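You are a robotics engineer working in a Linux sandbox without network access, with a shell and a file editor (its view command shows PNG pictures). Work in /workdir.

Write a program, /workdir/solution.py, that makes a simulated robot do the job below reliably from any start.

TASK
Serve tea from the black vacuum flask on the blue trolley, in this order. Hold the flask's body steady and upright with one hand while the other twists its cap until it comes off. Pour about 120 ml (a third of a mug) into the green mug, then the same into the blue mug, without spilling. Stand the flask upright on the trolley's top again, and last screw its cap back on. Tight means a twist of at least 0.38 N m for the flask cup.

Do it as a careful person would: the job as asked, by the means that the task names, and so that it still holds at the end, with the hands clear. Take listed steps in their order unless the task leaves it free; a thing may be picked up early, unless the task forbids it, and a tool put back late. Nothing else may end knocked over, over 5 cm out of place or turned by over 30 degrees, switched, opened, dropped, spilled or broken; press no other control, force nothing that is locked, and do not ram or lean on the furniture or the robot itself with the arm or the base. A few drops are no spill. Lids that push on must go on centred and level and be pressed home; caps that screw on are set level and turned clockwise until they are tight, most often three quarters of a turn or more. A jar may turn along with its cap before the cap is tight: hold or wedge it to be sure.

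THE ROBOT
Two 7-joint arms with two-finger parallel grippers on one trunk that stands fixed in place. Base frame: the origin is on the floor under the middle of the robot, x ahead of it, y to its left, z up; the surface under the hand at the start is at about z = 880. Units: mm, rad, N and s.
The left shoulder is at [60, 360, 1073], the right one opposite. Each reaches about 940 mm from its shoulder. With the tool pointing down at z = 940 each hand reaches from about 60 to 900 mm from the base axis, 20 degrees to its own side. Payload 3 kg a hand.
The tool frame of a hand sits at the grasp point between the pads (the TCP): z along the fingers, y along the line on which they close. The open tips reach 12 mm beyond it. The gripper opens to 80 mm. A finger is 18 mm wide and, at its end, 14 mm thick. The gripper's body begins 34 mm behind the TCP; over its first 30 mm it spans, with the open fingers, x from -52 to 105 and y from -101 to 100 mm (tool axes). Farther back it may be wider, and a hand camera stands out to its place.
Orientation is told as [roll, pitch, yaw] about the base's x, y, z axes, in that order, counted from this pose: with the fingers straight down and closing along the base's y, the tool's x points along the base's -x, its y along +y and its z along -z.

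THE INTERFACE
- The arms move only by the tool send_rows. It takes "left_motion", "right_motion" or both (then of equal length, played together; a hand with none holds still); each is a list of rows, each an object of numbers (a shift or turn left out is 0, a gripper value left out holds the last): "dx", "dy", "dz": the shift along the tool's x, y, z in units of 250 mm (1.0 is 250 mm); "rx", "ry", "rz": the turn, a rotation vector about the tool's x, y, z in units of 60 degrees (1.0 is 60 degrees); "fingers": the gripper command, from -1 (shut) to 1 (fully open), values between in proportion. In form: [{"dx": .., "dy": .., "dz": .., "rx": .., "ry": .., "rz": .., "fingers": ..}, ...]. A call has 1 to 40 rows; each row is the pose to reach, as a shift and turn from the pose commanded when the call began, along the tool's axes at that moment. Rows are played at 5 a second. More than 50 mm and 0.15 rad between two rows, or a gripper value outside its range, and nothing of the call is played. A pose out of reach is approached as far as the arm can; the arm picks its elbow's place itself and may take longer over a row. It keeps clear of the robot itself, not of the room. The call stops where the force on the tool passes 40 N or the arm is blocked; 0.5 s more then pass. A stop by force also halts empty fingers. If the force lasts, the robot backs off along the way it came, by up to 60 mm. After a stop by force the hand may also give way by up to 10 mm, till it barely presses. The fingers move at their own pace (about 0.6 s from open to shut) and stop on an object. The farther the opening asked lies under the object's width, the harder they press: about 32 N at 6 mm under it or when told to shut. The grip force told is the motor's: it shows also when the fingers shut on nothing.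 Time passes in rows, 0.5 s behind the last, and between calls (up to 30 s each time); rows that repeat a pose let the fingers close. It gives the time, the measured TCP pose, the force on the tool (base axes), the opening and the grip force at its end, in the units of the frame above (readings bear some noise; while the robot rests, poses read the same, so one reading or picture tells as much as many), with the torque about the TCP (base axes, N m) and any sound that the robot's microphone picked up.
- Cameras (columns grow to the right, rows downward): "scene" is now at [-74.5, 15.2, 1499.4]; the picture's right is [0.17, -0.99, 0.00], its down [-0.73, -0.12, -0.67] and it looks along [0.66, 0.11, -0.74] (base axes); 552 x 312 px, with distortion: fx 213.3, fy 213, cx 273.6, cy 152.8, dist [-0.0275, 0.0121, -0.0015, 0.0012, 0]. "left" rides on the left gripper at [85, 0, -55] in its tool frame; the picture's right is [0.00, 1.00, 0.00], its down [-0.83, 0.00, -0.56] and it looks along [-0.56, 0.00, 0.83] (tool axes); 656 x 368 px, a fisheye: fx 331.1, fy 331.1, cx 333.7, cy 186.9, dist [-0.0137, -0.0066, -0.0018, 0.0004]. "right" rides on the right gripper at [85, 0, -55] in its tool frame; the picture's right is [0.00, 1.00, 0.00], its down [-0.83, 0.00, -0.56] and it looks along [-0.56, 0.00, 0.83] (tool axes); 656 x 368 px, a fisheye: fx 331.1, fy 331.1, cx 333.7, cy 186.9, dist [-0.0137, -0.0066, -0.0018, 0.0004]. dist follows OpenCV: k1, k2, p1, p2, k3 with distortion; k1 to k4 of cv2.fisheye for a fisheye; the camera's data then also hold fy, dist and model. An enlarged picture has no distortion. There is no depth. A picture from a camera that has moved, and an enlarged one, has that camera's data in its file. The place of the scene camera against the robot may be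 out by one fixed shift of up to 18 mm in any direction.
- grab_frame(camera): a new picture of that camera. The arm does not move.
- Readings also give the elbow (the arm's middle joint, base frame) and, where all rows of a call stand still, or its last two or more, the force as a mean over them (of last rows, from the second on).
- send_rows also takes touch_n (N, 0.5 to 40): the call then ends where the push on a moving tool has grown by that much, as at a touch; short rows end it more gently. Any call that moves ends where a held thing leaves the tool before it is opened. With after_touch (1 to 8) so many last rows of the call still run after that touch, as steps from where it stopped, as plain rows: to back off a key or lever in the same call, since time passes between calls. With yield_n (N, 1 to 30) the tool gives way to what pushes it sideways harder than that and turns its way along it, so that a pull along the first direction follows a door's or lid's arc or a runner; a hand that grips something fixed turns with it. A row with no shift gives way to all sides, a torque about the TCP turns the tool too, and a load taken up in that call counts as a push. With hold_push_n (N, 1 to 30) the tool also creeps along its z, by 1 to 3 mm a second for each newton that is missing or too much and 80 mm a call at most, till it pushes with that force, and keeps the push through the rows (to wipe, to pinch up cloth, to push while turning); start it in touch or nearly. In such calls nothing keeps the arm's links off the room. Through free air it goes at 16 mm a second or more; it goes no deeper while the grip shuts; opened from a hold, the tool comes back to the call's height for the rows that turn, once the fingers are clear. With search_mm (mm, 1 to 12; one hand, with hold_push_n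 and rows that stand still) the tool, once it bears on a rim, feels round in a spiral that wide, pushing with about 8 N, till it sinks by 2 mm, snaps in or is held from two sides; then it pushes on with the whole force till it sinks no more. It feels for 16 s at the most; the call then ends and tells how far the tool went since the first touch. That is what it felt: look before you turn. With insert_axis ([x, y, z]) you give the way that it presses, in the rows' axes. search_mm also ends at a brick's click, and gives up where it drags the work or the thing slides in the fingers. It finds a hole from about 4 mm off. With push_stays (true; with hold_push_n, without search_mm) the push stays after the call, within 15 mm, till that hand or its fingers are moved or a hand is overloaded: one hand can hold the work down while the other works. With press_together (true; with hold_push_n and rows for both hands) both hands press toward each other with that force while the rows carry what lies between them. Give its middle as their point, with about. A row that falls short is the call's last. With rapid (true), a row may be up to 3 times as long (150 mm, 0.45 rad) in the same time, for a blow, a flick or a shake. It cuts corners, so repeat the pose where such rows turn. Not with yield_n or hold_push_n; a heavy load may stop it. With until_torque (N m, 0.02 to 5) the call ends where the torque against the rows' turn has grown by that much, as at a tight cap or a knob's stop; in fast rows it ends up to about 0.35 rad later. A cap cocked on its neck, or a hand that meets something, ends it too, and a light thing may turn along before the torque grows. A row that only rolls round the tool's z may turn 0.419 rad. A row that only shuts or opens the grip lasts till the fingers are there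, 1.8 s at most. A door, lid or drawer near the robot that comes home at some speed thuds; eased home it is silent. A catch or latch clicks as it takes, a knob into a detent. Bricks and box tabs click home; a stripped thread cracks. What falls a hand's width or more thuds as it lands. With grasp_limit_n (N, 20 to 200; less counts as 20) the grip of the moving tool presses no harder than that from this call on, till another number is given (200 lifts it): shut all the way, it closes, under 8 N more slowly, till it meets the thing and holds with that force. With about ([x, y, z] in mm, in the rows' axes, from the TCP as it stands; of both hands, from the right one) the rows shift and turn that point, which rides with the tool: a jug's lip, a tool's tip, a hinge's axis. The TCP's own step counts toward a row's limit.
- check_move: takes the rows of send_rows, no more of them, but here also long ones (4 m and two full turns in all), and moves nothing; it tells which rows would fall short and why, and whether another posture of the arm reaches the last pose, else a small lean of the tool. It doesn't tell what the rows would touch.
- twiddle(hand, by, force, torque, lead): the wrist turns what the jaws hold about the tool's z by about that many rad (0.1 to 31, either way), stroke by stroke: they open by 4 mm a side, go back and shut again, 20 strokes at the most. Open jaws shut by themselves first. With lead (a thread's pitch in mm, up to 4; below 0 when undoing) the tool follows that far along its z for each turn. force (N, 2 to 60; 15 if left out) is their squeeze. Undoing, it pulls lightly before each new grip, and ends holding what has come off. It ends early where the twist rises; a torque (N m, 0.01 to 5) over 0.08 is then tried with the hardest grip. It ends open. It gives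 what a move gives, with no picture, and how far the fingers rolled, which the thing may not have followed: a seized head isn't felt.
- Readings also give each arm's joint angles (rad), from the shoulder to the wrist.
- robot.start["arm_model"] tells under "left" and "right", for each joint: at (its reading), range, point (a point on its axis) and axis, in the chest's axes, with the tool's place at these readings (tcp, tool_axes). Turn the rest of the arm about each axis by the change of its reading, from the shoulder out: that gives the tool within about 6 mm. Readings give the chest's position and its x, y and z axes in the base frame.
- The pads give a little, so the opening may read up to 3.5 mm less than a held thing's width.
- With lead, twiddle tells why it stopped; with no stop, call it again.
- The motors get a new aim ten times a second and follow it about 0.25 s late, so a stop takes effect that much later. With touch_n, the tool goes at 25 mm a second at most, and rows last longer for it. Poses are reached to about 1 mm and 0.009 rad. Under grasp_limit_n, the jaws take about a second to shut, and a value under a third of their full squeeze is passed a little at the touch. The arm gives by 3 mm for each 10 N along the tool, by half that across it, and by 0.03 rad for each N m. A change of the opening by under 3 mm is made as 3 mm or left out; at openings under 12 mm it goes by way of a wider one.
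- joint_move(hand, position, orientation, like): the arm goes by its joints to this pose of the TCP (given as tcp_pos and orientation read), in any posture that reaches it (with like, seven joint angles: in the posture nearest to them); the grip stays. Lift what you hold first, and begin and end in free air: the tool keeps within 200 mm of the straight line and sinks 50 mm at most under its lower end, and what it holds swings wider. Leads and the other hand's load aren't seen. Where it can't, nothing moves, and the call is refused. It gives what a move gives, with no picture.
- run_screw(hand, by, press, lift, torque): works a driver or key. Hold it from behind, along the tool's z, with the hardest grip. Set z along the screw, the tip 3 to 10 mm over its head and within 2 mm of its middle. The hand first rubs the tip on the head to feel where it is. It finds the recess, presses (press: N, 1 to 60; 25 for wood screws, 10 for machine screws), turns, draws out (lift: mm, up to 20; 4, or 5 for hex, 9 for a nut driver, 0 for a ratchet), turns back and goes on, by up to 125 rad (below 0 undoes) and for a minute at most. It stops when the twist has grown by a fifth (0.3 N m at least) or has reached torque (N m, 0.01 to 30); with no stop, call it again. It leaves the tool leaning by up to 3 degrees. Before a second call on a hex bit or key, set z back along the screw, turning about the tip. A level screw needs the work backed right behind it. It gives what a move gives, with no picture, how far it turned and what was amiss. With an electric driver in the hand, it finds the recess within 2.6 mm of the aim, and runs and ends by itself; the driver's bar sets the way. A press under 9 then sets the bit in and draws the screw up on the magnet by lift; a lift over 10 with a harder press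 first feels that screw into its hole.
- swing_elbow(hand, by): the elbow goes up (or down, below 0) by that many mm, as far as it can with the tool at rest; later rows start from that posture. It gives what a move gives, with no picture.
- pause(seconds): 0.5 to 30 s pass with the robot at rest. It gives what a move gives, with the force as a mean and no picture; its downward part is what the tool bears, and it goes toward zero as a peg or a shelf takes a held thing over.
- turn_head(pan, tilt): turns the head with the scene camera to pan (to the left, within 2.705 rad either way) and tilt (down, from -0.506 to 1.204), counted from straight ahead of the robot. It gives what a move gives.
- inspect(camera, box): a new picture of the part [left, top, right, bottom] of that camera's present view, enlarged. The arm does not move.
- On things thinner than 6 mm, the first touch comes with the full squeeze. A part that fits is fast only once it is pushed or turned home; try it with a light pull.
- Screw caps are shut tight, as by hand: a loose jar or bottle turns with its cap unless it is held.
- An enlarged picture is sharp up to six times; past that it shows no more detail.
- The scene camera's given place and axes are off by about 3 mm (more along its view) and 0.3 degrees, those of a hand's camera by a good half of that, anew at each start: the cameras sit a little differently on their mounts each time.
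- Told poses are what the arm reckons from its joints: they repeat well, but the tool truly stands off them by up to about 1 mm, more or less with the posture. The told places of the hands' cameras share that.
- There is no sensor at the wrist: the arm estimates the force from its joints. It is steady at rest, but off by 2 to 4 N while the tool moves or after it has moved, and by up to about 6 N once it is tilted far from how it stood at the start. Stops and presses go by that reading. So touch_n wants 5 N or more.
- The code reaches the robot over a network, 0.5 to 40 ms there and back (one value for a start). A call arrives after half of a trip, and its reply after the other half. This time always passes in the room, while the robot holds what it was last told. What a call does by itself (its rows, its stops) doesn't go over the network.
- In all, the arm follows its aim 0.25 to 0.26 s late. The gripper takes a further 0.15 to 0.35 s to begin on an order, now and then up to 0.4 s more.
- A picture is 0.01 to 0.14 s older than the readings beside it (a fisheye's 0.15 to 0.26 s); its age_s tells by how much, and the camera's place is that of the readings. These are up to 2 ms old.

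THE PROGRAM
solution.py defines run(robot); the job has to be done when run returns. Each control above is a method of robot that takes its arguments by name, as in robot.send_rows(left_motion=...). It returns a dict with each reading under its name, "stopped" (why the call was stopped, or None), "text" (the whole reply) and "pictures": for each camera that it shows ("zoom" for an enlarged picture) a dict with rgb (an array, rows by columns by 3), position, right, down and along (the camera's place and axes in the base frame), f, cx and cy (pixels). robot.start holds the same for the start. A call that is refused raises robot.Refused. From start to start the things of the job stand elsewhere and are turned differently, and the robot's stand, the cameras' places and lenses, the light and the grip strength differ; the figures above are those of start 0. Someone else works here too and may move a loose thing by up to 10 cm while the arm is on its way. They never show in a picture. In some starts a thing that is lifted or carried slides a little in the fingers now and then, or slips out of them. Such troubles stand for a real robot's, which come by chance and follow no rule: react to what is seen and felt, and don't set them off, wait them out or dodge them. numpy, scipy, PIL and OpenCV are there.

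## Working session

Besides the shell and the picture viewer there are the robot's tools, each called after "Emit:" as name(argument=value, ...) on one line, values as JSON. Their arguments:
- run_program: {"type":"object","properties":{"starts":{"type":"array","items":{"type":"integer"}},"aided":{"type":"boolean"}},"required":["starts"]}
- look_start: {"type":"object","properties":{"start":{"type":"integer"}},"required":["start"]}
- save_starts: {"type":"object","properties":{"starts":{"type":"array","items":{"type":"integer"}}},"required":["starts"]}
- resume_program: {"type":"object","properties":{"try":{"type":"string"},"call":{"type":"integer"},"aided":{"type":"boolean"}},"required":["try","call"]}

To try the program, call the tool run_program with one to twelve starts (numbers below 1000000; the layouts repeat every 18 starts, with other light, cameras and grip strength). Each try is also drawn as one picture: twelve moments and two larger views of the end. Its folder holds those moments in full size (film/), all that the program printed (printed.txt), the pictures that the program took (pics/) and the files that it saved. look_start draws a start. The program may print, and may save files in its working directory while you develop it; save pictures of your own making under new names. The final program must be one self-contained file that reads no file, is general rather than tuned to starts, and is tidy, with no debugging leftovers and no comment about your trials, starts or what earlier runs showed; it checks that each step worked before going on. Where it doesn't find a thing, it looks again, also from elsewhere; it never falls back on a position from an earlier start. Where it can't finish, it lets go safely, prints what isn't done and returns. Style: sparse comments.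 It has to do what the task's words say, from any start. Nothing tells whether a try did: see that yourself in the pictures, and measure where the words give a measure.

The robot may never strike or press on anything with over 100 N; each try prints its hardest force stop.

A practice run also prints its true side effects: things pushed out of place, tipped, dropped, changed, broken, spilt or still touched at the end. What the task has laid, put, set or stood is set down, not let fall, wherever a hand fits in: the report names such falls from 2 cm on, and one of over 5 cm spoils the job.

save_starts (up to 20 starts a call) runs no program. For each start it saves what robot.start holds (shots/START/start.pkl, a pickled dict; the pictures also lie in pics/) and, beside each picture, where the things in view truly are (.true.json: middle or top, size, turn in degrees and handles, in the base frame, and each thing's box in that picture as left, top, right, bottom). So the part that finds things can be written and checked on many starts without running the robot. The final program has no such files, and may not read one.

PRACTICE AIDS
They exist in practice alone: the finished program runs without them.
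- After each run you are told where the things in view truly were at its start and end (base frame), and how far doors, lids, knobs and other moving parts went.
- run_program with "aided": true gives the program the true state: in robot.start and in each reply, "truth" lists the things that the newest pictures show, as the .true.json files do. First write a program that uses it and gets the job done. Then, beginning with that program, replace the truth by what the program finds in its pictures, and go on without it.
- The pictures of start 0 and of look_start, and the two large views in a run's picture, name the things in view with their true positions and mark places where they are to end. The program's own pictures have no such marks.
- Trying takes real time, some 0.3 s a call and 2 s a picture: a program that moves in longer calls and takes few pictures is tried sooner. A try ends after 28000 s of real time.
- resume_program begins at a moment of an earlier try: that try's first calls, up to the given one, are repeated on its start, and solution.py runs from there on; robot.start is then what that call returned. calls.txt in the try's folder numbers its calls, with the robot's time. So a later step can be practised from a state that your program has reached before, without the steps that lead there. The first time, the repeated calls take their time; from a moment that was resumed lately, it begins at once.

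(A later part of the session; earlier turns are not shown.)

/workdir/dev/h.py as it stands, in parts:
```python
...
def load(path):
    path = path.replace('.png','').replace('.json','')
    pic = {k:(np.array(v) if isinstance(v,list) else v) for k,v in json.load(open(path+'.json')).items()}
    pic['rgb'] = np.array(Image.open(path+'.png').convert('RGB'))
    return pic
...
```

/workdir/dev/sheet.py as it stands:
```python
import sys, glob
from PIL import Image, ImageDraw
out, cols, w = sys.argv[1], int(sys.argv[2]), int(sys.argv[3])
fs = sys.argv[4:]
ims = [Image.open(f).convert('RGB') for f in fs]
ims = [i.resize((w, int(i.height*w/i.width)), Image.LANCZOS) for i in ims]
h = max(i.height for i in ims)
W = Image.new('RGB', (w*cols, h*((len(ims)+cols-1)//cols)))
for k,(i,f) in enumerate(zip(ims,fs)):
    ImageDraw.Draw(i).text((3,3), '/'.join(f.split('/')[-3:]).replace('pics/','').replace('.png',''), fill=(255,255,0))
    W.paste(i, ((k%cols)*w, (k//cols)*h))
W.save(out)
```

```bash
cd /workdir; ls runs/022_start23/pics | wc -l; ls runs/022_start23/pics | tr '\n' ' ' | cut -c1-3000; echo; sed -n 1,70p runs/022_start23/dev.txt | cut -c1-200
```

```text
240
000_left.json 000_left.png 000_right.json 000_right.png 000_scene.json 000_scene.png 003_scene.json 003_scene.png 008_left.json 008_left.png 009_zoom.json 009_zoom.png 010_zoom.json 010_zoom.png 012_left.json 012_left.png 014_scene.json 014_scene.png 015_zoom.json 015_zoom.png 020_left.json 020_left.png 023_right.json 023_right.png 027_right.json 027_right.png 032_right.json 032_right.png 060_left.json 060_left.png 078_left.json 078_left.png 079_right.json 079_right.png 090_left.json 090_left.png 101_left.json 101_left.png 102_zoom.json 102_zoom.png 103_zoom.json 103_zoom.png 105_right.json 105_right.png 107_zoom.json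 107_zoom.png 109_zoom.json 109_zoom.png 111_zoom.json 111_zoom.png 113_zoom.json 113_zoom.png 114_right.json 114_right.png 116_zoom.json 116_zoom.png 118_zoom.json 118_zoom.png 121_zoom.json 121_zoom.png 123_zoom.json 123_zoom.png 124_right.json 124_right.png 126_zoom.json 126_zoom.png 128_zoom.json 128_zoom.png 130_zoom.json 130_zoom.png 132_zoom.json 132_zoom.png 133_right.json 133_right.png 135_zoom.json 135_zoom.png 137_zoom.json 137_zoom.png 140_zoom.json 140_zoom.png 142_zoom.json 142_zoom.png 143_right.json 143_right.png 145_zoom.json 145_zoom.png 147_zoom.json 147_zoom.png 149_zoom.json 149_zoom.png 151_zoom.json 151_zoom.png 152_right.json 152_right.png 154_zoom.json 154_zoom.png 156_zoom.json 156_zoom.png 159_zoom.json 159_zoom.png 161_zoom.json 161_zoom.png 162_right.json 162_right.png 164_zoom.json 164_zoom.png 166_zoom.json 166_zoom.png 168_zoom.json 168_zoom.png 170_zoom.json 170_zoom.png 172_zoom.json 172_zoom.png 174_zoom.json 174_zoom.png 176_zoom.json 176_zoom.png 179_zoom.json 179_zoom.png 181_zoom.json 181_zoom.png 183_zoom.json 183_zoom.png 185_zoom.json 185_zoom.png 187_zoom.json 187_zoom.png 190_zoom.json 190_zoom.png 196_left.json 196_left.png 197_right.json 197_right.png 211_left.json 211_left.png 222_left.json 222_left.png 223_zoom.json 223_zoom.png 224_zoom.json 224_zoom.png 225_right.json 225_right.png 227_zoom.json 227_zoom.png 229_zoom.json 229_zoom.png 231_zoom.json 231_zoom.png 233_zoom.json 233_zoom.png 234_right.json 234_right.png 236_zoom.json 236_zoom.png 238_zoom.json 238_zoom.png 240_zoom.json 240_zoom.png 242_zoom.json 242_zoom.png 243_right.json 243_right.png 246_zoom.json 246_zoom.png 248_zoom.json 248_zoom.png 250_zoom.json 250_zoom.png 252_zoom.json 252_zoom.png 254_zoom.json 254_zoom.png 256_zoom.json 256_zoom.png 258_zoom.json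 258_zoom.png 260_zoom.json 260_zoom.png 262_zoom.json 262_zoom.png 264_zoom.json 264_zoom.png 266_zoom.json 266_zoom.png 267_right.json 267_right.png 269_zoom.json 269_zoom.png 271_zoom.json 271_zoom.png 274_zoom.json 274_zoom.png 276_zoom.json 276_zoom.png 277_right.json 277_right.png 279_zoom.json 279_zoom.png 281_zoom.json 281_zoom.png 283_zoom.json 283_zoom.png 285_zoom.json 285_zoom.png 286_right.json 286_right.png 288_zoom.json 288_zoom.png 290_zoom.json 290_zoom.png 292_zoom.json 292_zoom.png 294_zoom.json 294_zoom.png 296_zoom.json 296_zoom.png 297_right.jso

      #0 t=0.0 AT vacuum flask None -> [ 396. -183. 1002.] yaw 63.0 tilt 0; L [460.2, 153.1, 1360.7] R [507.7, -375.5, 1355.2]
      #0 t=0.0 AT enamel mug0 None -> [510. 123. 923.] yaw 42.0 tilt 0; L [460.2, 153.1, 1360.7] R [507.7, -375.5, 1355.2]
      #0 t=0.0 AT enamel mug1 None -> [746. -16. 923.] yaw 139.0 tilt 0; L [460.2, 153.1, 1360.7] R [507.7, -375.5, 1355.2]
      #0 t=0.0 AT flask cup None -> [ 396. -183. 1102.] yaw 63.0 tilt 0; L [460.2, 153.1, 1360.7] R [507.7, -375.5, 1355.2]
   #0 t=0.0 mount_shift = [-0.6  0.9 -1.1]
   #0 t=0.0 mount_shift = [-0.6  0.8 -0.6]
#0 t=0.0 > find_trolley
   #3 t=2.4 trolley_in = ([648. -21.], 0.00)
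   #7 t=7.9 trolley_in = ([647. -22.], 0.00)
   #7 t=7.9 mugs_in = {green: [495.47 112.46 959.2 ], blue: [753.85 -26.99 959.2 ]}
   #11 t=9.3 mugs_in = {green: [497.24 114.01 965.75], blue: [751.39 -23.42 965.75]}
top 886.553688299266
#11 t=9.3 > take_flask
   #14 t=10.4 flask_from_above = [ 384.   -181.    886.55]
#14 t=10.4 > reach_for_flask
   #14 t=10.4 plan_grasp = (1.92, 210.00)
   #18 t=17.0 mugs_in = {green: [497.28 113.96 965.75], blue: [751.65 -23.32 965.75]}
   #21 t=20.0 flask_ahead = [ 392.5  -176.25  886.55]
   #24 t=22.8 flask_ahead = [ 396.   -181.75  886.55]
#26 t=26.5 > close_on_flask
   #28 t=27.5 flask_in_hand = ([ 0.   -0.32 12.99], [-1.   -0.   -0.01], 0.78)
      #31 t=31.2 HELD vacuum flask [5.2  0.41 5.81] tilt 0 at [ 396. -183. 1002.] open 72.0 force 30.3
   #31 t=31.2 close_on_flask = True
   #31 t=31.2 reach_for_flask = [ 396.   -181.75  886.55]
   #31 t=31.2 plan_stand = ([ 436.7  -183.12  886.55], ..)
   #31 t=31.2 plan_pour = (Pour[60. 45.], ..)
   #31 t=31.2 plan_pour = (Pour[10. 45.], ..)
   #31 t=31.2 plan_cap_place = ([636.7   96.88 923.55], ..)
#34 t=38.7 > twist_off
#35 t=40.0 > grip_on_neck
      #37 t=42.5 HELD flask cup [-0.13  0.28  9.4 ] tilt 0 at [ 396. -183. 1102.] open 71.4 force 29.5
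   #37 t=42.5 grip_on_neck = True
#43 t=52.7 > grip_on_neck
      #45 t=55.2 HELD flask cup [-1.26  0.16  9.39] tilt 0 at [ 396. -183. 1104.] open 71.4 force 30.0
   #45 t=55.2 grip_on_neck = True
#48 t=61.2 > lift_off_neck
#48 t=61.2 > lift_cap
   #51 t=64.5 cap_hangs_low = False
   #51 t=64.5 lift_cap = True
#52 t=66.4 > set_cap_down
      #59 send_rows t=77.8 STOP stopped in row 9 (left hand): the force on the tool changed by as much as was asked; the commanded pose now lies on the 
#63 t=86.3 > fill
   #65 t=87.3 mugs_in = {green: [497.17 114.42 965.75], blue: [751.45 -23.01 965.75]}
   #65 t=87.3 cap_in = [633.7   95.88 886.55]
   #66 t=87.3 flask_in_hand = ([0.   0.19 6.25], [-1.   -0.01  0.01], 0.78)
   #66 t=87.3 plan_pour = (Pour[60. 45.], ..)
#66 t=87.3 > carry
   #73 t=94.6 carry = True
   #75 t=95.6 mugs_in = {green: [496.99 114.39 965.75], blue: [751.9  -23.29 965.75]}
   #75 t=95.6 cap_in = [634.2   94.88 886.55]
#75 t=95.6 > carry
   #82 t=102.1 carry = True
   #82 t=102.1 plan_view = (-2.62, ([ 578.95  161.64 1220.72], ..))
   #85 t=105.5 mugs_in = {green: [501.06 116.1  965.75]}
#85 t=105.5 > pour_portion
#86 t=105.5 > let_run
   #88 t=105.5 flask_in_hand = ([0.   0.1  5.88], [-1.   -0.01  0.  ], 0.69)
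   #88 t=105.5 mouth_shift = None
   #97 t=109.0 flask_in_hand = ([0.   0.19 5.76], [-1.    0.   -0.01], 0.56)
   #97 t=109.0 mouth_shift = [-1.   0.  -2.5]
   #106 t=112.3 flask_in_hand = ([0.   0.38 5.76], [-1.  0. -0.], 0.49)
   #106 t=112.3 mouth_shift = [-3.  2. -1.]
   #115 t=115.6 flask_in_hand = ([ 0.   -0.61  7.05], [-0.98  0.01 -0.19], 0.39)
   #115 t=115.6 mouth_shift = [ -3.   -3.  -24.5]
   #124 t=118.9 flask_in_hand = ([ 0.   -0.67  6.66], [-0.98  0.01 -0.2 ], 0.40)
   #124 t=118.9 mouth_shift = None
   #133 t=122.2 flask_in_hand = ([ 0.   -0.33  6.83], [-0.98  0.01 -0.2 ], 0.39)
   #133 t=122.2 mouth_shift = None
   #142 t=125.5 flask_in_hand = ([ 0.   -0.13  6.23], [-0.98  0.02 -0.21], 0.44)
   #142 t=125.5 mouth_shift = None
```

View /workdir/runs/022_start23/film.png

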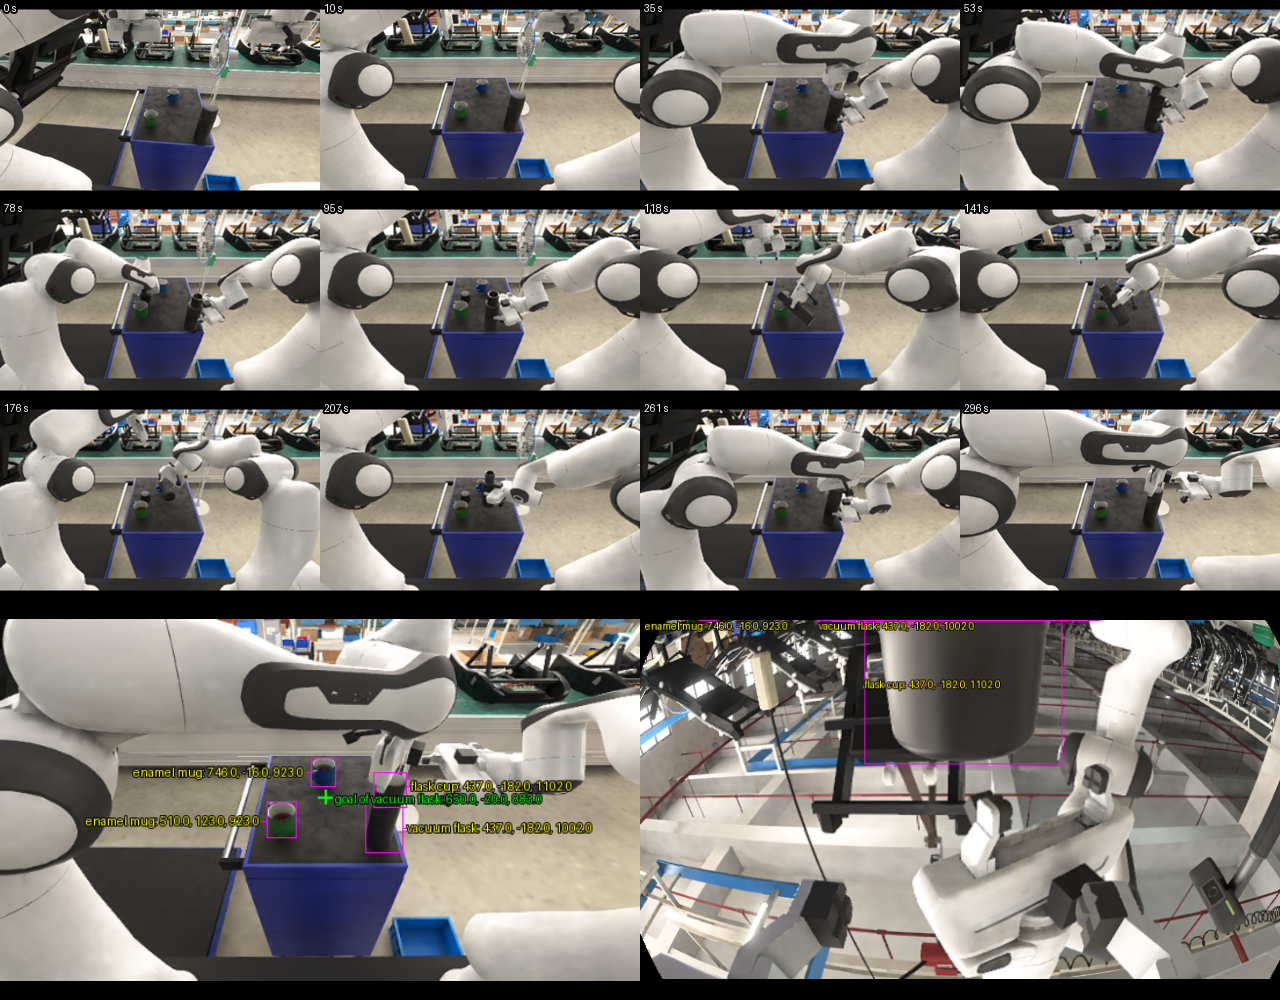

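```bash
cd /workdir/dev; cat rel.py; python3 - <<'E'
import pickle, numpy as np
from scipy.spatial.transform import Rotation
L=pickle.load(open('../runs/022_start23/log.pkl','rb'))
H=np.diag([-1.,1,-1])
for r in L:
    if 82<=r['n']<=292 and r['n']%3==0:
        R=Rotation.from_euler('xyz',r['right_orientation']).as_matrix()@H
        f=[t for t in r.get('truth') or [] if t['name']=='vacuum flask']
        if f: print(r['n'],r['t'],round(np.degrees(np.arccos(-R[2,0])),1),f[0].get('tilt'),np.round(R.T@(np.array(f[0]['centre'])-r['right_tcp_pos']),1),r['right_wrist_force'],r['right_wrist_torque'],r['right_opening'],r['right_gripper_force'])
E
```

```text
from h import *
L = log_of(sys.argv[1]); key, hand = {'c': ('flask cup', 'left'), 'f': ('vacuum flask', 'right')}[sys.argv[2]]
a, b = int(sys.argv[3]), int(sys.argv[4]); last = None
for r in L:
    if not a <= r['n'] <= b or r['call'] in ('inspect', 'grab_frame'): continue
    T = [t for t in r.get('truth') or [] if t['name'] == key]
    p, R = tool_of(r, hand)
    s = f"#{r['n']} {r['call'][:5]} t={r['t']} {p} o{r[hand+'_opening']} g{r[hand+'_gripper_force']} T{np.array(r[hand+'_wrist_torque'])} Tr{r['right_wrist_torque'][2]}"
    if T: s += f" rel {R.T @ (np.array(T[0]['centre']) - p)} tilt {T[0]['tilt']} yaw {T[0]['yaw']}"
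    if last is None or apart(p, last) > 3 or len(sys.argv) > 5: print(s)
    last = p
84 105.5 50.0 50 [ 6.  -0.2  5.8] [-0.5, -1.7, -7.6] [0.39, -0.1, 0.01] 72.0 29.6
93 108.3 61.9 62 [5.3 0.  6.1] [0.4, -1.5, -6.9] [0.35, -0.28, 0.04] 72.0 30.1
102 111.6 72.9 73 [ 5.  -0.3  6.6] [0.3, -1.8, -7.5] [0.54, -0.27, -0.13] 72.0 29.7
111 114.8 77.2 68 [5.3 0.3 6.8] [0.4, -2.1, -7.7] [0.47, -0.24, -0.15] 71.4 28.4
120 118.2 80.8 71 [ 5.2 -0.3  7.3] [0.1, -1.3, -8.3] [0.43, -0.16, -0.08] 71.4 28.7
129 121.5 84.8 75 [5.1 0.5 7.5] [0.8, -1.8, -8.4] [0.48, -0.14, -0.07] 71.4 29.0
138 124.8 89.1 80 [ 5.  -0.5  7.4] [0.3, -1.3, -8.1] [0.55, -0.14, -0.09] 71.4 28.3
147 128.1 93.1 83 [ 4.4 -0.1  7. ] [0.6, -1.0, -8.0] [0.42, -0.03, -0.01] 71.4 28.6
153 130.4 94.2 85 [4.5 0.4 7.2] [0.6, -1.8, -7.3] [0.33, -0.16, -0.03] 71.4 28.7
159 132.6 94.8 85 [ 5.4 -0.3  7.3] [1.1, -1.3, -7.4] [0.34, -0.08, -0.02] 71.4 28.9
165 134.9 95.5 86 [ 4.6 -0.4  7.2] [0.3, -1.5, -7.0] [0.35, -0.08, -0.15] 71.4 28.4
168 137.6 84.5 75 [ 5.4 -0.1  7.3] [0.6, -0.9, -7.3] [0.35, -0.15, 0.02] 71.4 28.4
171 142.8 49.9 41 [ 5.1 -0.2  7.4] [0.0, -2.2, -5.9] [0.33, -0.14, -0.09] 71.4 28.6
177 150.5 2.2 10 [5.1 0.7 7.4] [0.7, -2.2, -3.5] [-0.18, 0.06, -0.03] 71.0 28.3
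180 153.2 6.3 6 [5.6 0.8 7.1] [0.1, -2.4, -3.7] [0.03, 0.22, 0.04] 71.0 28.2
183 156.0 10.3 1 [5.3 0.2 6.8] [0.5, -0.4, -2.8] [-0.24, 0.28, 0.26] 71.0 27.8
186 158.8 12.4 1 [ 6.  -0.4  6.8] [-0.2, -0.7, -2.1] [-0.15, 0.41, 0.17] 71.0 27.7
189 160.7 24.1 14 [ 5.8 -0.1  7.3] [0.6, -0.6, -3.5] [-0.16, 0.21, 0.14] 71.0 28.0
192 163.8 45.0 35 [5.1 0.2 7.3] [0.7, 0.6, -3.5] [-0.06, 0.01, 0.23] 71.0 28.1
195 167.2 59.3 50 [ 5.7 -0.4  7. ] [1.3, -1.0, -4.6] [-0.02, 0.06, 0.22] 71.0 27.8
201 169.5 63.2 54 [5.3 0.2 7.2] [-1.2, 0.0, -4.0] [-0.01, -0.18, 0.07] 71.0 27.7
207 171.8 74.9 65 [5.5 0.1 7.8] [0.4, -0.1, -5.2] [0.15, -0.1, 0.09] 71.0 28.0
210 173.1 79.1 70 [4.9 0.1 7.2] [0.5, -0.9, -5.9] [0.24, -0.23, 0.07] 71.0 28.0
216 175.3 91.0 82 [5.6 0.3 7.4] [0.3, -1.3, -5.9] [0.19, -0.08, 0.08] 71.0 28.2
219 176.4 94.8 86 [ 5.4 -0.5  7.5] [-0.4, -1.4, -6.5] [0.32, -0.1, -0.04] 71.0 27.5
225 178.6 99.0 90 [5.3 0.  7.4] [0.5, -1.3, -4.8] [0.04, -0.07, -0.04] 71.0 28.1
231 180.8 99.7 91 [5.2 0.1 7.9] [-0.5, -1.6, -5.3] [0.31, -0.21, -0.07] 71.0 27.3
237 183.0 102.0 93 [ 5.7 -0.5  7.4] [0.2, -2.1, -4.8] [0.25, -0.16, -0.09] 71.0 27.3
246 186.3 105.3 96 [4.8 0.  7.7] [-0.6, -1.2, -5.4] [0.22, 0.04, -0.01] 71.0 27.8
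255 189.6 108.5 99 [ 5.1 -0.   7.2] [-0.9, -1.4, -4.8] [0.42, -0.18, -0.09] 71.0 27.8
264 192.8 110.6 102 [ 5.6 -0.3  7.7] [1.4, -1.7, -4.2] [0.31, -0.06, -0.06] 71.0 27.6
273 196.1 112.2 103 [5.4 0.3 7.4] [-0.9, -0.8, -3.5] [0.18, -0.16, -0.03] 71.0 27.6
279 207.2 12.3 1 [5.  0.1 7.4] [1.6, -1.1, 0.0] [-0.15, 0.48, 0.44] 71.0 27.5
285 211.4 12.3 1 [5.8 0.6 7. ] [1.9, -0.5, -1.6] [-0.02, 0.25, 0.42] 71.0 28.0
288 214.1 12.4 1 [5.4 0.3 7.6] [2.2, -0.9, -2.6] [0.01, 0.17, 0.42] 71.0 27.9
291 216.7 12.3 1 [5.5 0.2 7.5] [1.6, -1.0, -2.2] [0.14, 0.13, 0.2] 71.0 27.9
```

```bash
cd /workdir; P=runs/022_start23/pics; ls $P | grep png | tail -28 | tr '\n' ' '; python3 dev/sheet.py /tmp/s.png 4 400 $P/133_right.png $P/143_right.png $P/135_zoom.png $P/187_zoom.png $P/190_zoom.png $P/223_zoom.png $P/248_zoom.png $P/252_zoom.png $P/256_zoom.png $P/260_zoom.png $P/264_zoom.png $P/290_zoom.png
```

```text
266_zoom.png 267_right.png 269_zoom.png 271_zoom.png 274_zoom.png 276_zoom.png 277_right.png 279_zoom.png 281_zoom.png 283_zoom.png 285_zoom.png 286_right.png 288_zoom.png 290_zoom.png 292_zoom.png 294_zoom.png 296_zoom.png 297_right.png 299_zoom.png 304_zoom.png 310_left.png 311_right.png 321_left.png 322_right.png 329_right.png 337_left.png 343_left.png 374_right.png 
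```

View /tmp/s.png

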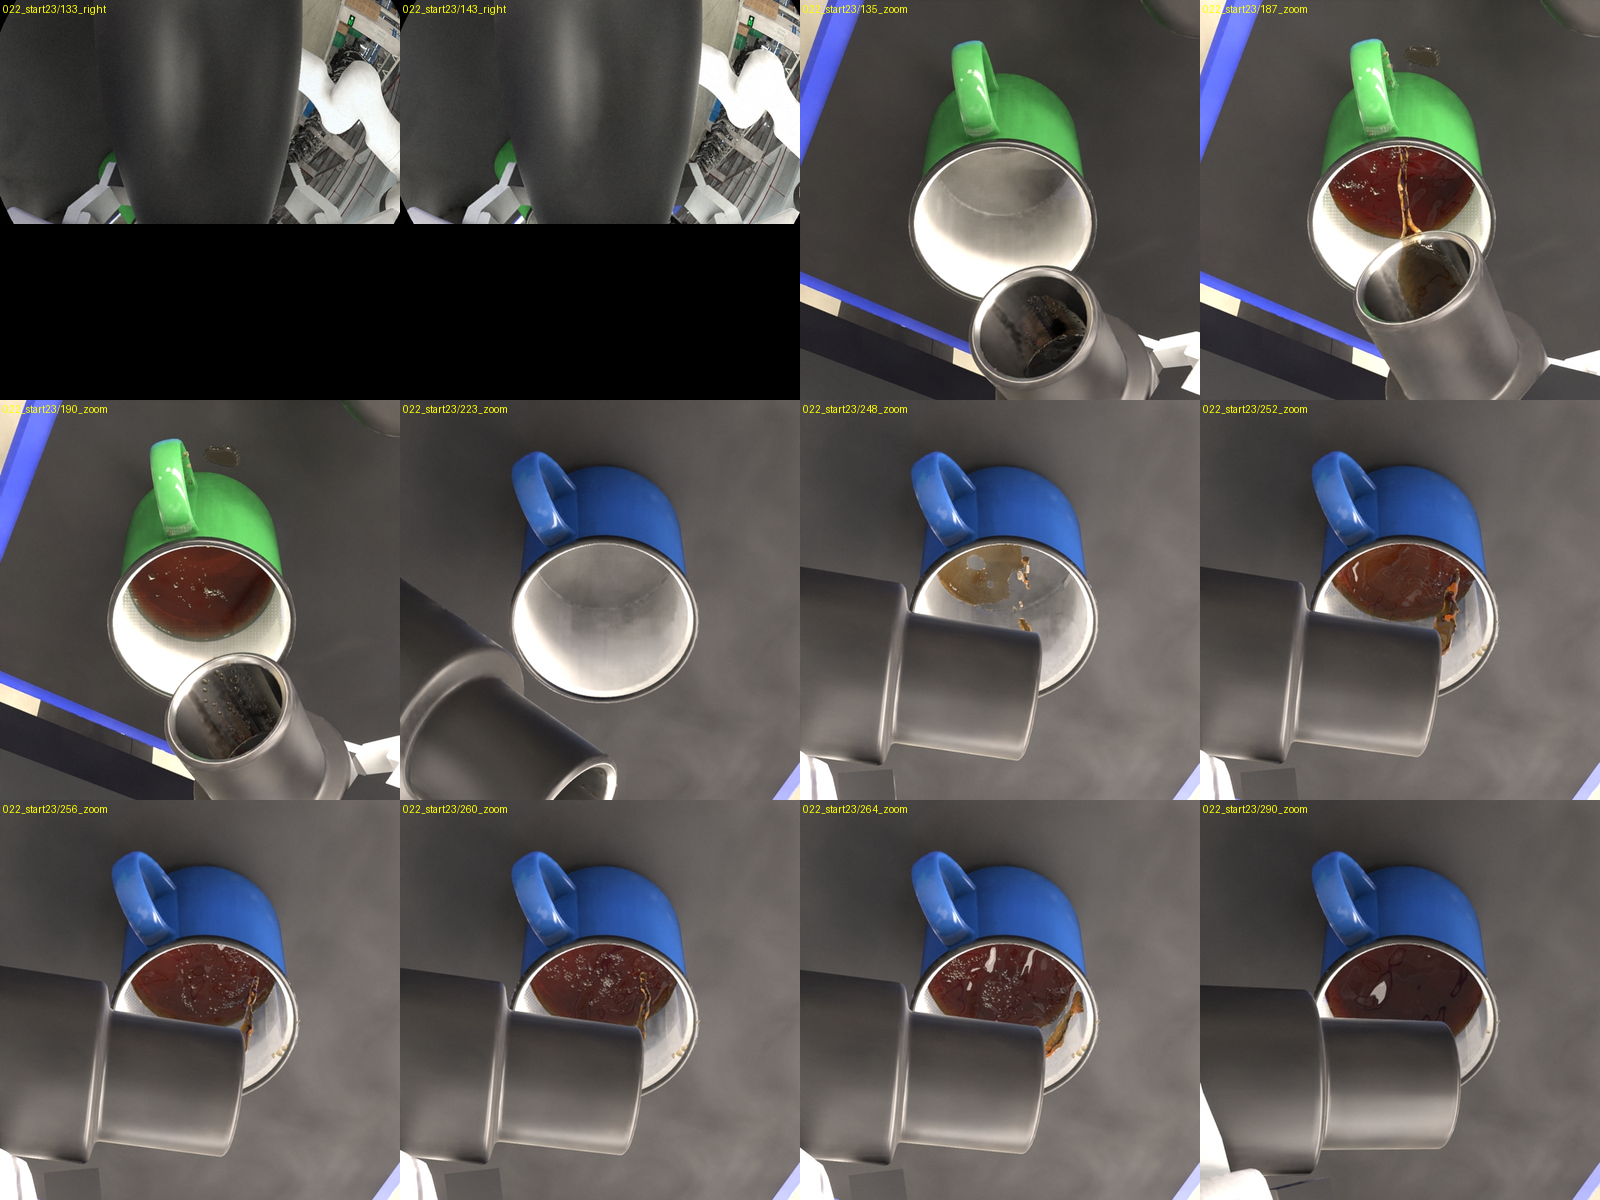

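```bash
cd /workdir; sed -n '/> twist_off/,/> fill/p' runs/022_start20/dev.txt | cut -c1-200 | head -40; cd dev; python3 rel.py ../runs/022_start20 c 50 63 all | cut -c1-200; cd ..; ls runs/022_start20/pics | grep left.png | tr '\n' ' '
```

```text
#42 t=48.2 > twist_off
#43 t=49.3 > grip_on_neck
      #45 t=51.6 HELD flask cup [1.43 0.58 6.6 ] tilt 0 at [ 377.  -89. 1102.] open 71.4 force 35.9
   #45 t=51.6 grip_on_neck = True
#51 t=62.2 > grip_on_neck
      #53 t=64.8 HELD flask cup [0.44 0.39 7.2 ] tilt 0 at [ 377.  -89. 1104.] open 72.1 force 36.3
   #53 t=64.8 grip_on_neck = True
#56 t=70.7 > lift_off_neck
#56 t=70.7 > lift_cap
   #59 t=74.1 cap_hangs_low = False
   #59 t=74.1 lift_cap = True
#60 t=76.2 > set_cap_down
      #61 send_rows t=78.3 STOP stopped in row 7 (left hand): the held thing left the tool; the commanded pose is now the measured one
      #61 TEXT heard: thud
      #61 t=78.3 MOVED flask cup [ 376.  -88. 1182.] -> [417.  17. 919.] yaw -75.0 tilt 90; L [316.7, 44.7, 1189.1] R [376.7, -94.1, 1004.5]
#64 t=83.4 > fill
#50 send_ t=59.5 [ 376.6  -87.5 1111.4] o79.9 g0.1 T[ 0.02 -0.38  0.12] Tr0.12 rel [ 0.16 -1.54  7.4 ] tilt 0 yaw -172.0
#51 send_ t=62.2 [ 376.6  -87.9 1111.3] o79.9 g0.1 T[-0.09 -0.09  0.19] Tr0.14 rel [0.97 0.72 7.29] tilt 0 yaw -172.0
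#52 send_ t=62.9 [ 376.8  -88.8 1111.1] o79.9 g0.0 T[ 0.07 -0.22  0.19] Tr0.21 rel [0.3 0.  7.1] tilt 0 yaw -172.0
#53 send_ t=64.8 [ 376.9  -88.4 1111.2] o72.1 g36.3 T[ 0.04 -0.31  0.15] Tr0.15 rel [0.44 0.39 7.2 ] tilt 0 yaw -172.0
#54 send_ t=66.7 [ 377.1  -88.6 1111.3] o72.1 g36.3 T[ 0.16 -0.33  0.01] Tr0.11 rel [0.05 0.36 7.3 ] tilt 0 yaw -155.0
#55 send_ t=69.8 [ 376.9  -88.2 1113.1] o72.1 g35.7 T[-0.09 -0.38  0.37] Tr0.26 rel [ 1.13 -0.42  7.1 ] tilt 0 yaw 64.0
#56 send_ t=70.7 [ 377.2  -88.4 1118.6] o72.1 g35.4 T[-0.12 -0.31  0.15] Tr0.14 rel [ 1.3  -0.13  7.61] tilt 0 yaw 63.0
#57 send_ t=73.0 [ 376.2  -88.2 1188.4] o72.1 g36.5 T[ 0.15 -0.21  0.09] Tr0.12 rel [ 1.37 -0.33  7.41] tilt 0 yaw 63.0
#58 pause t=74.1 [ 376.2  -88.3 1188.3] o72.1 g36.0 T[ 0.16 -0.2   0.09] Tr0.12 rel [ 1.33 -0.23  7.31] tilt 0 yaw 63.0
#60 send_ t=76.2 [ 376.   -88.3 1188.9] o72.1 g36.0 T[-0.15 -0.25  0.19] Tr0.12 rel [ 0.25 -0.15  6.9 ] tilt 1 yaw -79.0
#61 send_ t=78.3 [ 316.7   44.7 1189.1] o0.0 g28.4 T[-0.11 -0.29  0.  ] Tr0.03 rel [-33.1   97.92 270.36] tilt 90 yaw -75.0
#62 pause t=79.8 [ 316.7   44.8 1189.1] o0.0 g27.4 T[-0.04 -0.23  0.  ] Tr-0.05 rel [-33.01  97.99 270.36] tilt 90 yaw -75.0
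#63 send_ t=81.4 [ 316.7   44.8 1189.1] o79.9 g0.0 T[-0.06 -0.23  0.  ] Tr0.0 rel [-33.01  97.99 270.36] tilt 90 yaw -75.0
000_left.png 008_left.png 012_left.png 020_left.png 030_left.png 069_left.png 078_left.png 103_left.png 114_left.png 186_left.png 198_left.png 209_left.png 277_left.png 300_left.png 316_left.png 321_left.png 327_left.png 332_left.png 338_left.png 344_left.png 352_left.png 358_left.png 364_left.png 379_left.png 390_left.png 401_left.png 409_left.png 418_left.png 426_left.png 
```

```bash
cd /workdir; P=runs/022_start20/pics; python3 dev/sheet.py /tmp/s.png 3 656 $P/078_left.png $P/316_left.png $P/321_left.png $P/327_left.png $P/332_left.png $P/338_left.png $P/344_left.png $P/352_left.png $P/358_left.png; grep -h "left the tool" -A3 runs/*/dev.txt | cut -c1-220 | head -60
```

```text
      #257 send_rows t=208.3 STOP stopped in row 8 (left hand): the held thing left the tool; the commanded pose is now the measured one
      #257 TEXT heard: thud
      #257 t=208.3 MOVED flask cup [ 651.  189. 1337.] -> [ 754. -147.  915.] yaw -180.0 tilt 1; L [525.7, -39.5, 1236.5] R [479.6, -128.1, 1004.0]
#257 ! seat_cap Unfinished('the left hand was held up (stopped in row 8 (left hand): the held thing left the tool; the commanded pose is now the measured one)')
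#257 t=208.3 > clear_left
#259 t=210.5 > clear_right
--
      #51 send_rows t=63.4 STOP stopped in row 9 (left hand): the held thing left the tool; the commanded pose is now the measured one
      #51 t=63.4 MOVED flask cup [ 450. -213. 1111.] -> [ 451. -213. 1106.] yaw 23.0 tilt 0; L [451.3, -212.1, 1183.5] R [451.2, -218.6, 1005.0]
      #56 t=74.6 HELD flask cup [ 1.08 -0.03  5.7 ] tilt 0 at [ 451. -213. 1106.] open 72.1 force 27.8
      #58 send_rows t=79.9 STOP stopped in row 13 (right hand): the held thing left the tool; the commanded pose is now the measured one
      #58 t=79.9 MOVED vacuum flask [ 451. -213. 1002.] -> [ 446. -182. 1006.] yaw 99.0 tilt 11; L [454.9, -199.9, 1118.1] R [452.2, -231.4, 1001.5]
      #58 t=79.9 HELD flask cup [ 8.95  0.27 10.11] tilt 11 at [ 446. -201. 1108.] open 72.6 force 27.7
      #60 t=82.9 MOVED vacuum flask [ 446. -182. 1006.] -> [ 444. -158. 1002.] yaw 103.0 tilt 0; L [449.7, -213.0, 1185.7] R [450.9, -228.0, 1002.7]
--
      #82 send_rows t=105.7 STOP stopped in row 5 (left hand): the held thing left the tool; the commanded pose is now the measured one
      #82 TEXT heard: thud
      #82 t=105.7 MOVED flask cup [ 499.   90. 1212.] -> [382.  27. 914.] yaw 138.0 tilt 180; L [499.1, 81.4, 1132.8] R [451.2, -228.1, 1002.5]
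#82 ! lay_cap_down Unfinished('the left hand was held up (stopped in row 5 (left hand): the held thing left the tool; the commanded pose is now the measured one)')
#82 ! clear_left Unfinished('the left hand was held up (stopped in row 5 (left hand): the held thing left the tool; the commanded pose is now the measured one)')
#82 t=105.7 > clear_right
--
      #50 send_rows t=61.4 STOP stopped in row 7 (left hand): the held thing left the tool; the commanded pose is now the measured one
      #50 t=61.4 MOVED flask cup [ 435. -159. 1111.] -> [ 435. -160. 1106.] yaw -139.0 tilt 0; L [434.6, -159.0, 1162.9] R [436.1, -164.6, 1004.4]
   #52 t=62.4 cap_hangs_low = False
#54 t=66.8 > fill
--
      #61 send_rows t=78.3 STOP stopped in row 7 (left hand): the held thing left the tool; the commanded pose is now the measured one
      #61 TEXT heard: thud
      #61 t=78.3 MOVED flask cup [ 376.  -88. 1182.] -> [417.  17. 919.] yaw -75.0 tilt 90; L [316.7, 44.7, 1189.1] R [376.7, -94.1, 1004.5]
#64 t=83.4 > fill
```

View /tmp/s.png

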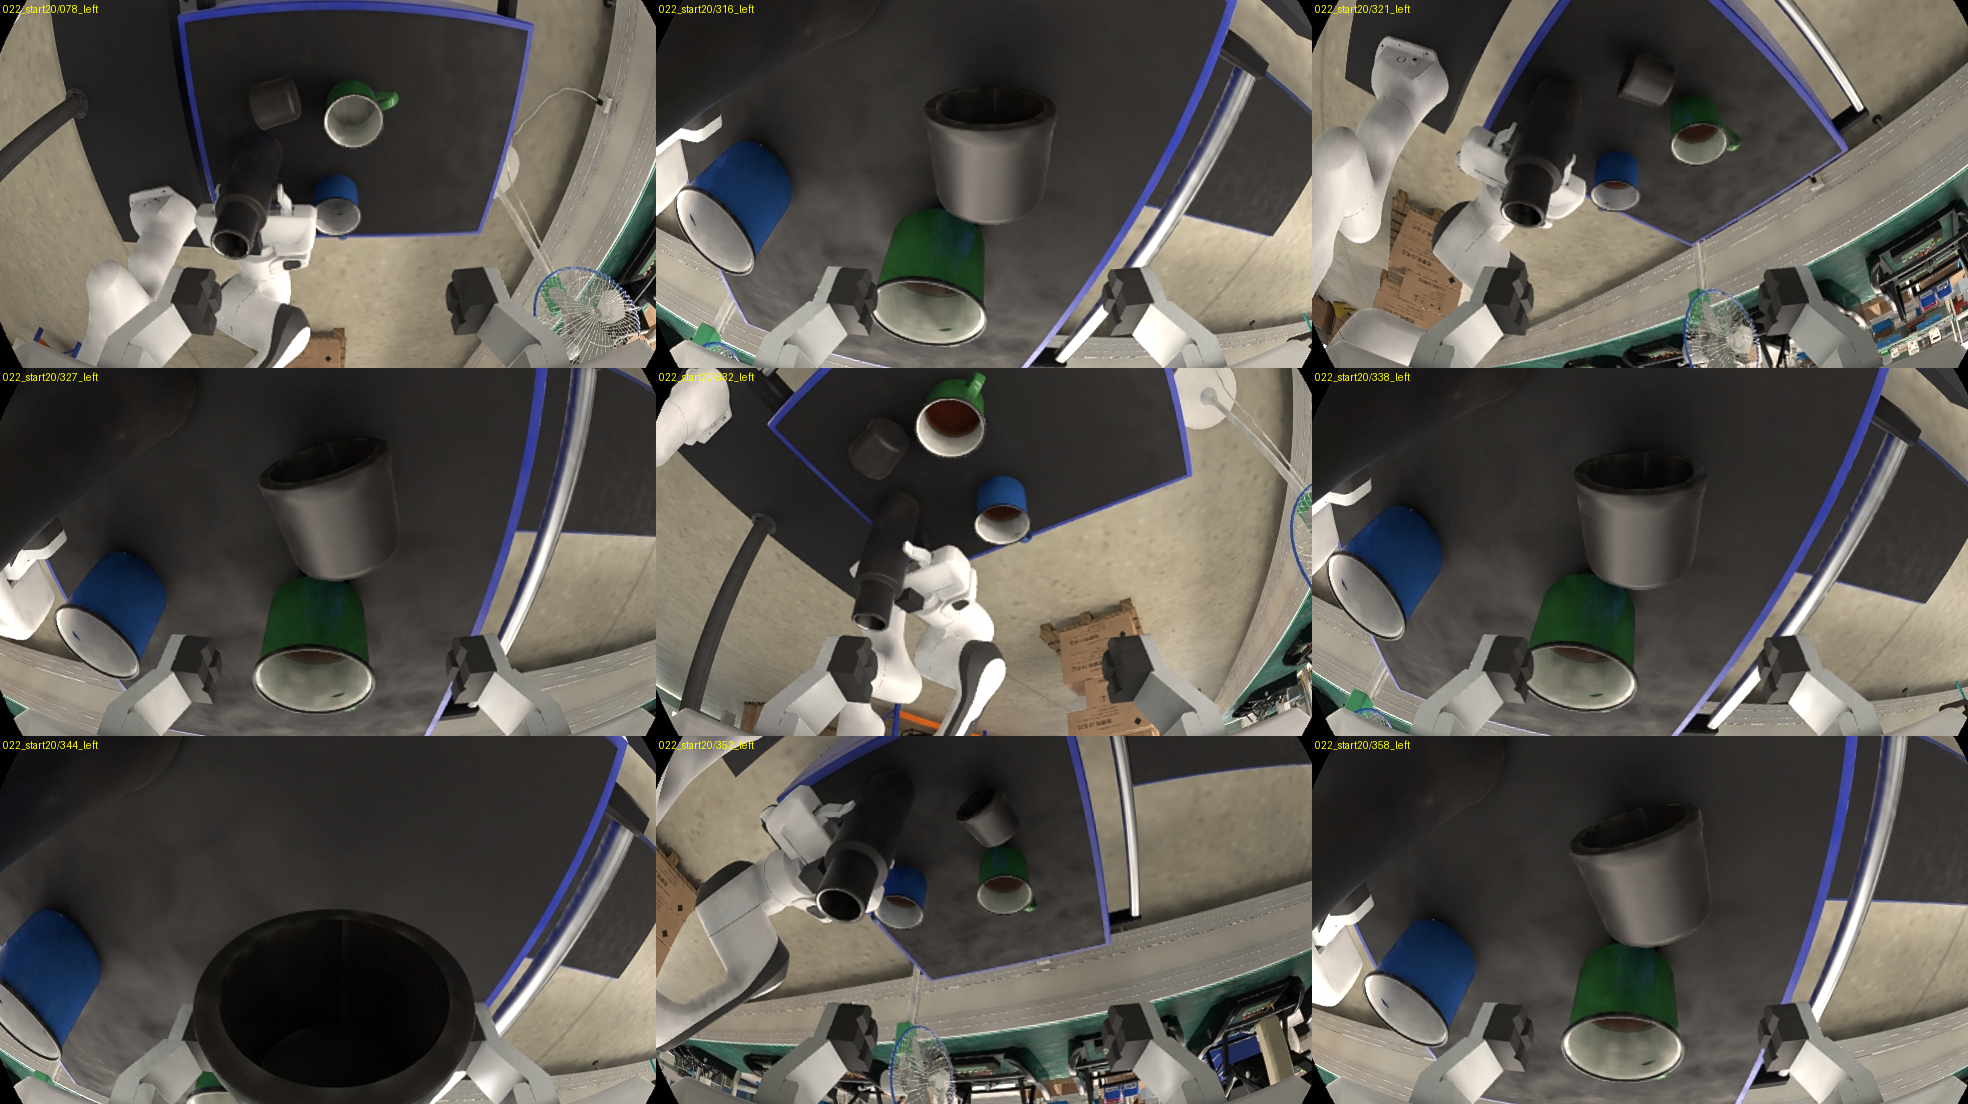

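```bash
cd /workdir/dev; cat h.py; cat mk.sh; cat ed.py; ls; ls ../runs | tr '\n' ' '; grep -h "flask_in_hand" ../runs/02*/dev.txt ../runs/019*/dev.txt | python3 -c "
import sys,re,numpy as np
A=np.array([[float(x) for x in re.findall(r'-?\d+\.?\d*',l.split('= (')[1])] for l in sys.stdin])
print(A.shape)
for lo,hi in ((0,.2),(.2,.3),(.3,.45),(.45,.6),(.6,1)):
    B=A[(A[:,6]>=lo)&(A[:,6]<hi)]
    if len(B): print(lo,hi,len(B),'y',np.percentile(B[:,1],[0,5,50,95,100]),'ay',np.percentile(B[:,4],[0,5,50,95,100]),'lean',np.percentile(B[:,5],[0,5,50,95,100]))
"; nproc
```

```text
import pickle, time, glob, json, os, sys
from PIL import Image, ImageDraw
HERE = os.path.dirname(os.path.abspath(__file__))
for f in sorted(glob.glob(HERE + '/src/[a-c]_*.py')): exec(open(f).read())
np.set_printoptions(precision=2, suppress=True, linewidth=220)
def from_rpy(rpy): return Rotation.from_euler("xyz", rpy).as_matrix() @ np.diag([-1., 1, -1])
def load(path):
    path = path.replace('.png','').replace('.json','')
    pic = {k:(np.array(v) if isinstance(v,list) else v) for k,v in json.load(open(path+'.json')).items()}
    pic['rgb'] = np.array(Image.open(path+'.png').convert('RGB'))
    return pic
def tool_of(r, h): return np.array(r[h + '_tcp_pos']), from_rpy(r[h + '_orientation'])
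def log_of(run): return pickle.load(open(run + '/log.pkl', 'rb'))
def true_of(k):
    T = json.load(open(f'{HERE}/../shots/{k%18}/pics/000_scene.true.json')); T = T if isinstance(T, list) else T['things']
    n = lambda s: [t for t in T if t['name'] == s]
    return np.array(n('hoist trolley top')[0]['top'][:2]), np.array(n('vacuum flask')[0]['centre'][:2]), [np.array(m['centre'][:2]) - 16*heading(np.radians(m['yaw']))[:2] for m in n('enamel mug')]
_sh = {}
def shift_of(run, h):
    if (run, h) not in _sh:
        r = log_of(run)[0]; tool = tool_of(r, h); pic = load(f'{run}/pics/000_{h}'); pic['position'] = placed(CAMERA, tool)
        _sh[run, h] = mount_shift(pic, tool, r[h + '_opening'])
    return _sh[run, h]
def hand_pic(run, f, h, L=None):
    """calibrated picture, with the reply whose pose fits it best"""
    L = L or log_of(run); pic = load(f)
    def e(r):
        t = tool_of(r, h); return np.linalg.norm((pic['position'] - t[0]) @ t[1] - CAMERA) + 100*np.linalg.norm(pic['along'] @ t[1] - [-0.5615, 0, 0.8275]) + 100*np.linalg.norm(pic['right'] @ t[1] - [0, 1, 0])
    r = min(L, key=e); tool = tool_of(r, h); pic['position'] = placed(CAMERA + shift_of(run, h), tool)
    return pic, r, tool
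#!/bin/sh
# mk.sh test.py : library + spy + a test's run()
cd /workdir/dev/src
cat a_*.py b_*.py c_*.py d_*.py > ../../solution.py
cat ../$1 >> ../../solution.py
cat z_*.py >> ../../solution.py
def sub(path, old, new):
    path = '/workdir/dev/src/' + path
    s = open(path).read(); assert s.count(old) == 1, (path, old, s.count(old))
    open(path, 'w').write(s.replace(old, new))
def between(path, a, b, new):
    path = '/workdir/dev/src/' + path
    s = open(path).read(); assert s.count(a) == 1, (a, s.count(a)); i = s.index(a); j = s.index(b, i + 1)
    open(path, 'w').write(s[:i] + new + s[j:])
build.sh
dbg.py
e1.py
e10.py
e2.py
e3.py
e4.py
e5.py
e6.py
e7.py
e8.py
e9.py
ed.py
h.py
kin.py
lg.py
mk.sh
mot.py
o.png
plan.py
r1.py
r2.py
r3.py
r4.py
rel.py
see.py
see2.py
sheet.py
src
src_v1
sum.py
t1.py
t10.py
t11.py
t12.py
t13.py
t14.py
t15.py
t16.py
t17.py
t18.py
t19.py
t2.py
t20.py
t21.py
t22.py
t23.py
t24.py
t25.py
t26.py
t27.py
t28.py
t29.py
t3.py
t30.py
t31.py
t32.py
t33.py
t4.py
t5.py
t6.py
t7.py
t8.py
t9.py
util.py
002_start0 003_start0 004_start0 005_start0 006_start0 007_start0 008_start0 009_start0 010_start0 011_start1 011_start10 011_start11 011_start12 011_start2 011_start3 011_start4 011_start5 011_start6 011_start7 011_start8 011_start9 012_start6 013_start1 014_start1 015_start10 015_start12 015_start13 015_start16 015_start3 015_start5 015_start6 015_start8 016_start6 017_start6 018_start3 019_start0 019_start3 019_start6 019_start8 020_start8 021_start2 021_start3 021_start8 022_start19 022_start20 022_start22 022_start23 022_start25 022_start27 022_start28 022_start29 022_start30 022_start31 022_start32 022_start33 (256, 7)
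0.3 0.45 20 y [-0.67   -0.613  -0.11    0.1315  0.16  ] ay [-0.01   -0.0005  0.01    0.0105  0.02  ] lean [-0.3    -0.3    -0.215  -0.0185  0.01  ]
0.45 0.6 57 y [-3.79  -3.194  0.     0.526  2.77 ] ay [-0.01  -0.01   0.     0.082  0.1  ] lean [-0.3   -0.272 -0.04   0.002  0.01 ]
0.6 1 179 y [-1.95  -0.611  0.06   0.627  1.43 ] ay [-0.01 -0.01  0.    0.01  0.05] lean [-0.3  -0.28 -0.03  0.    0.01]
2
```

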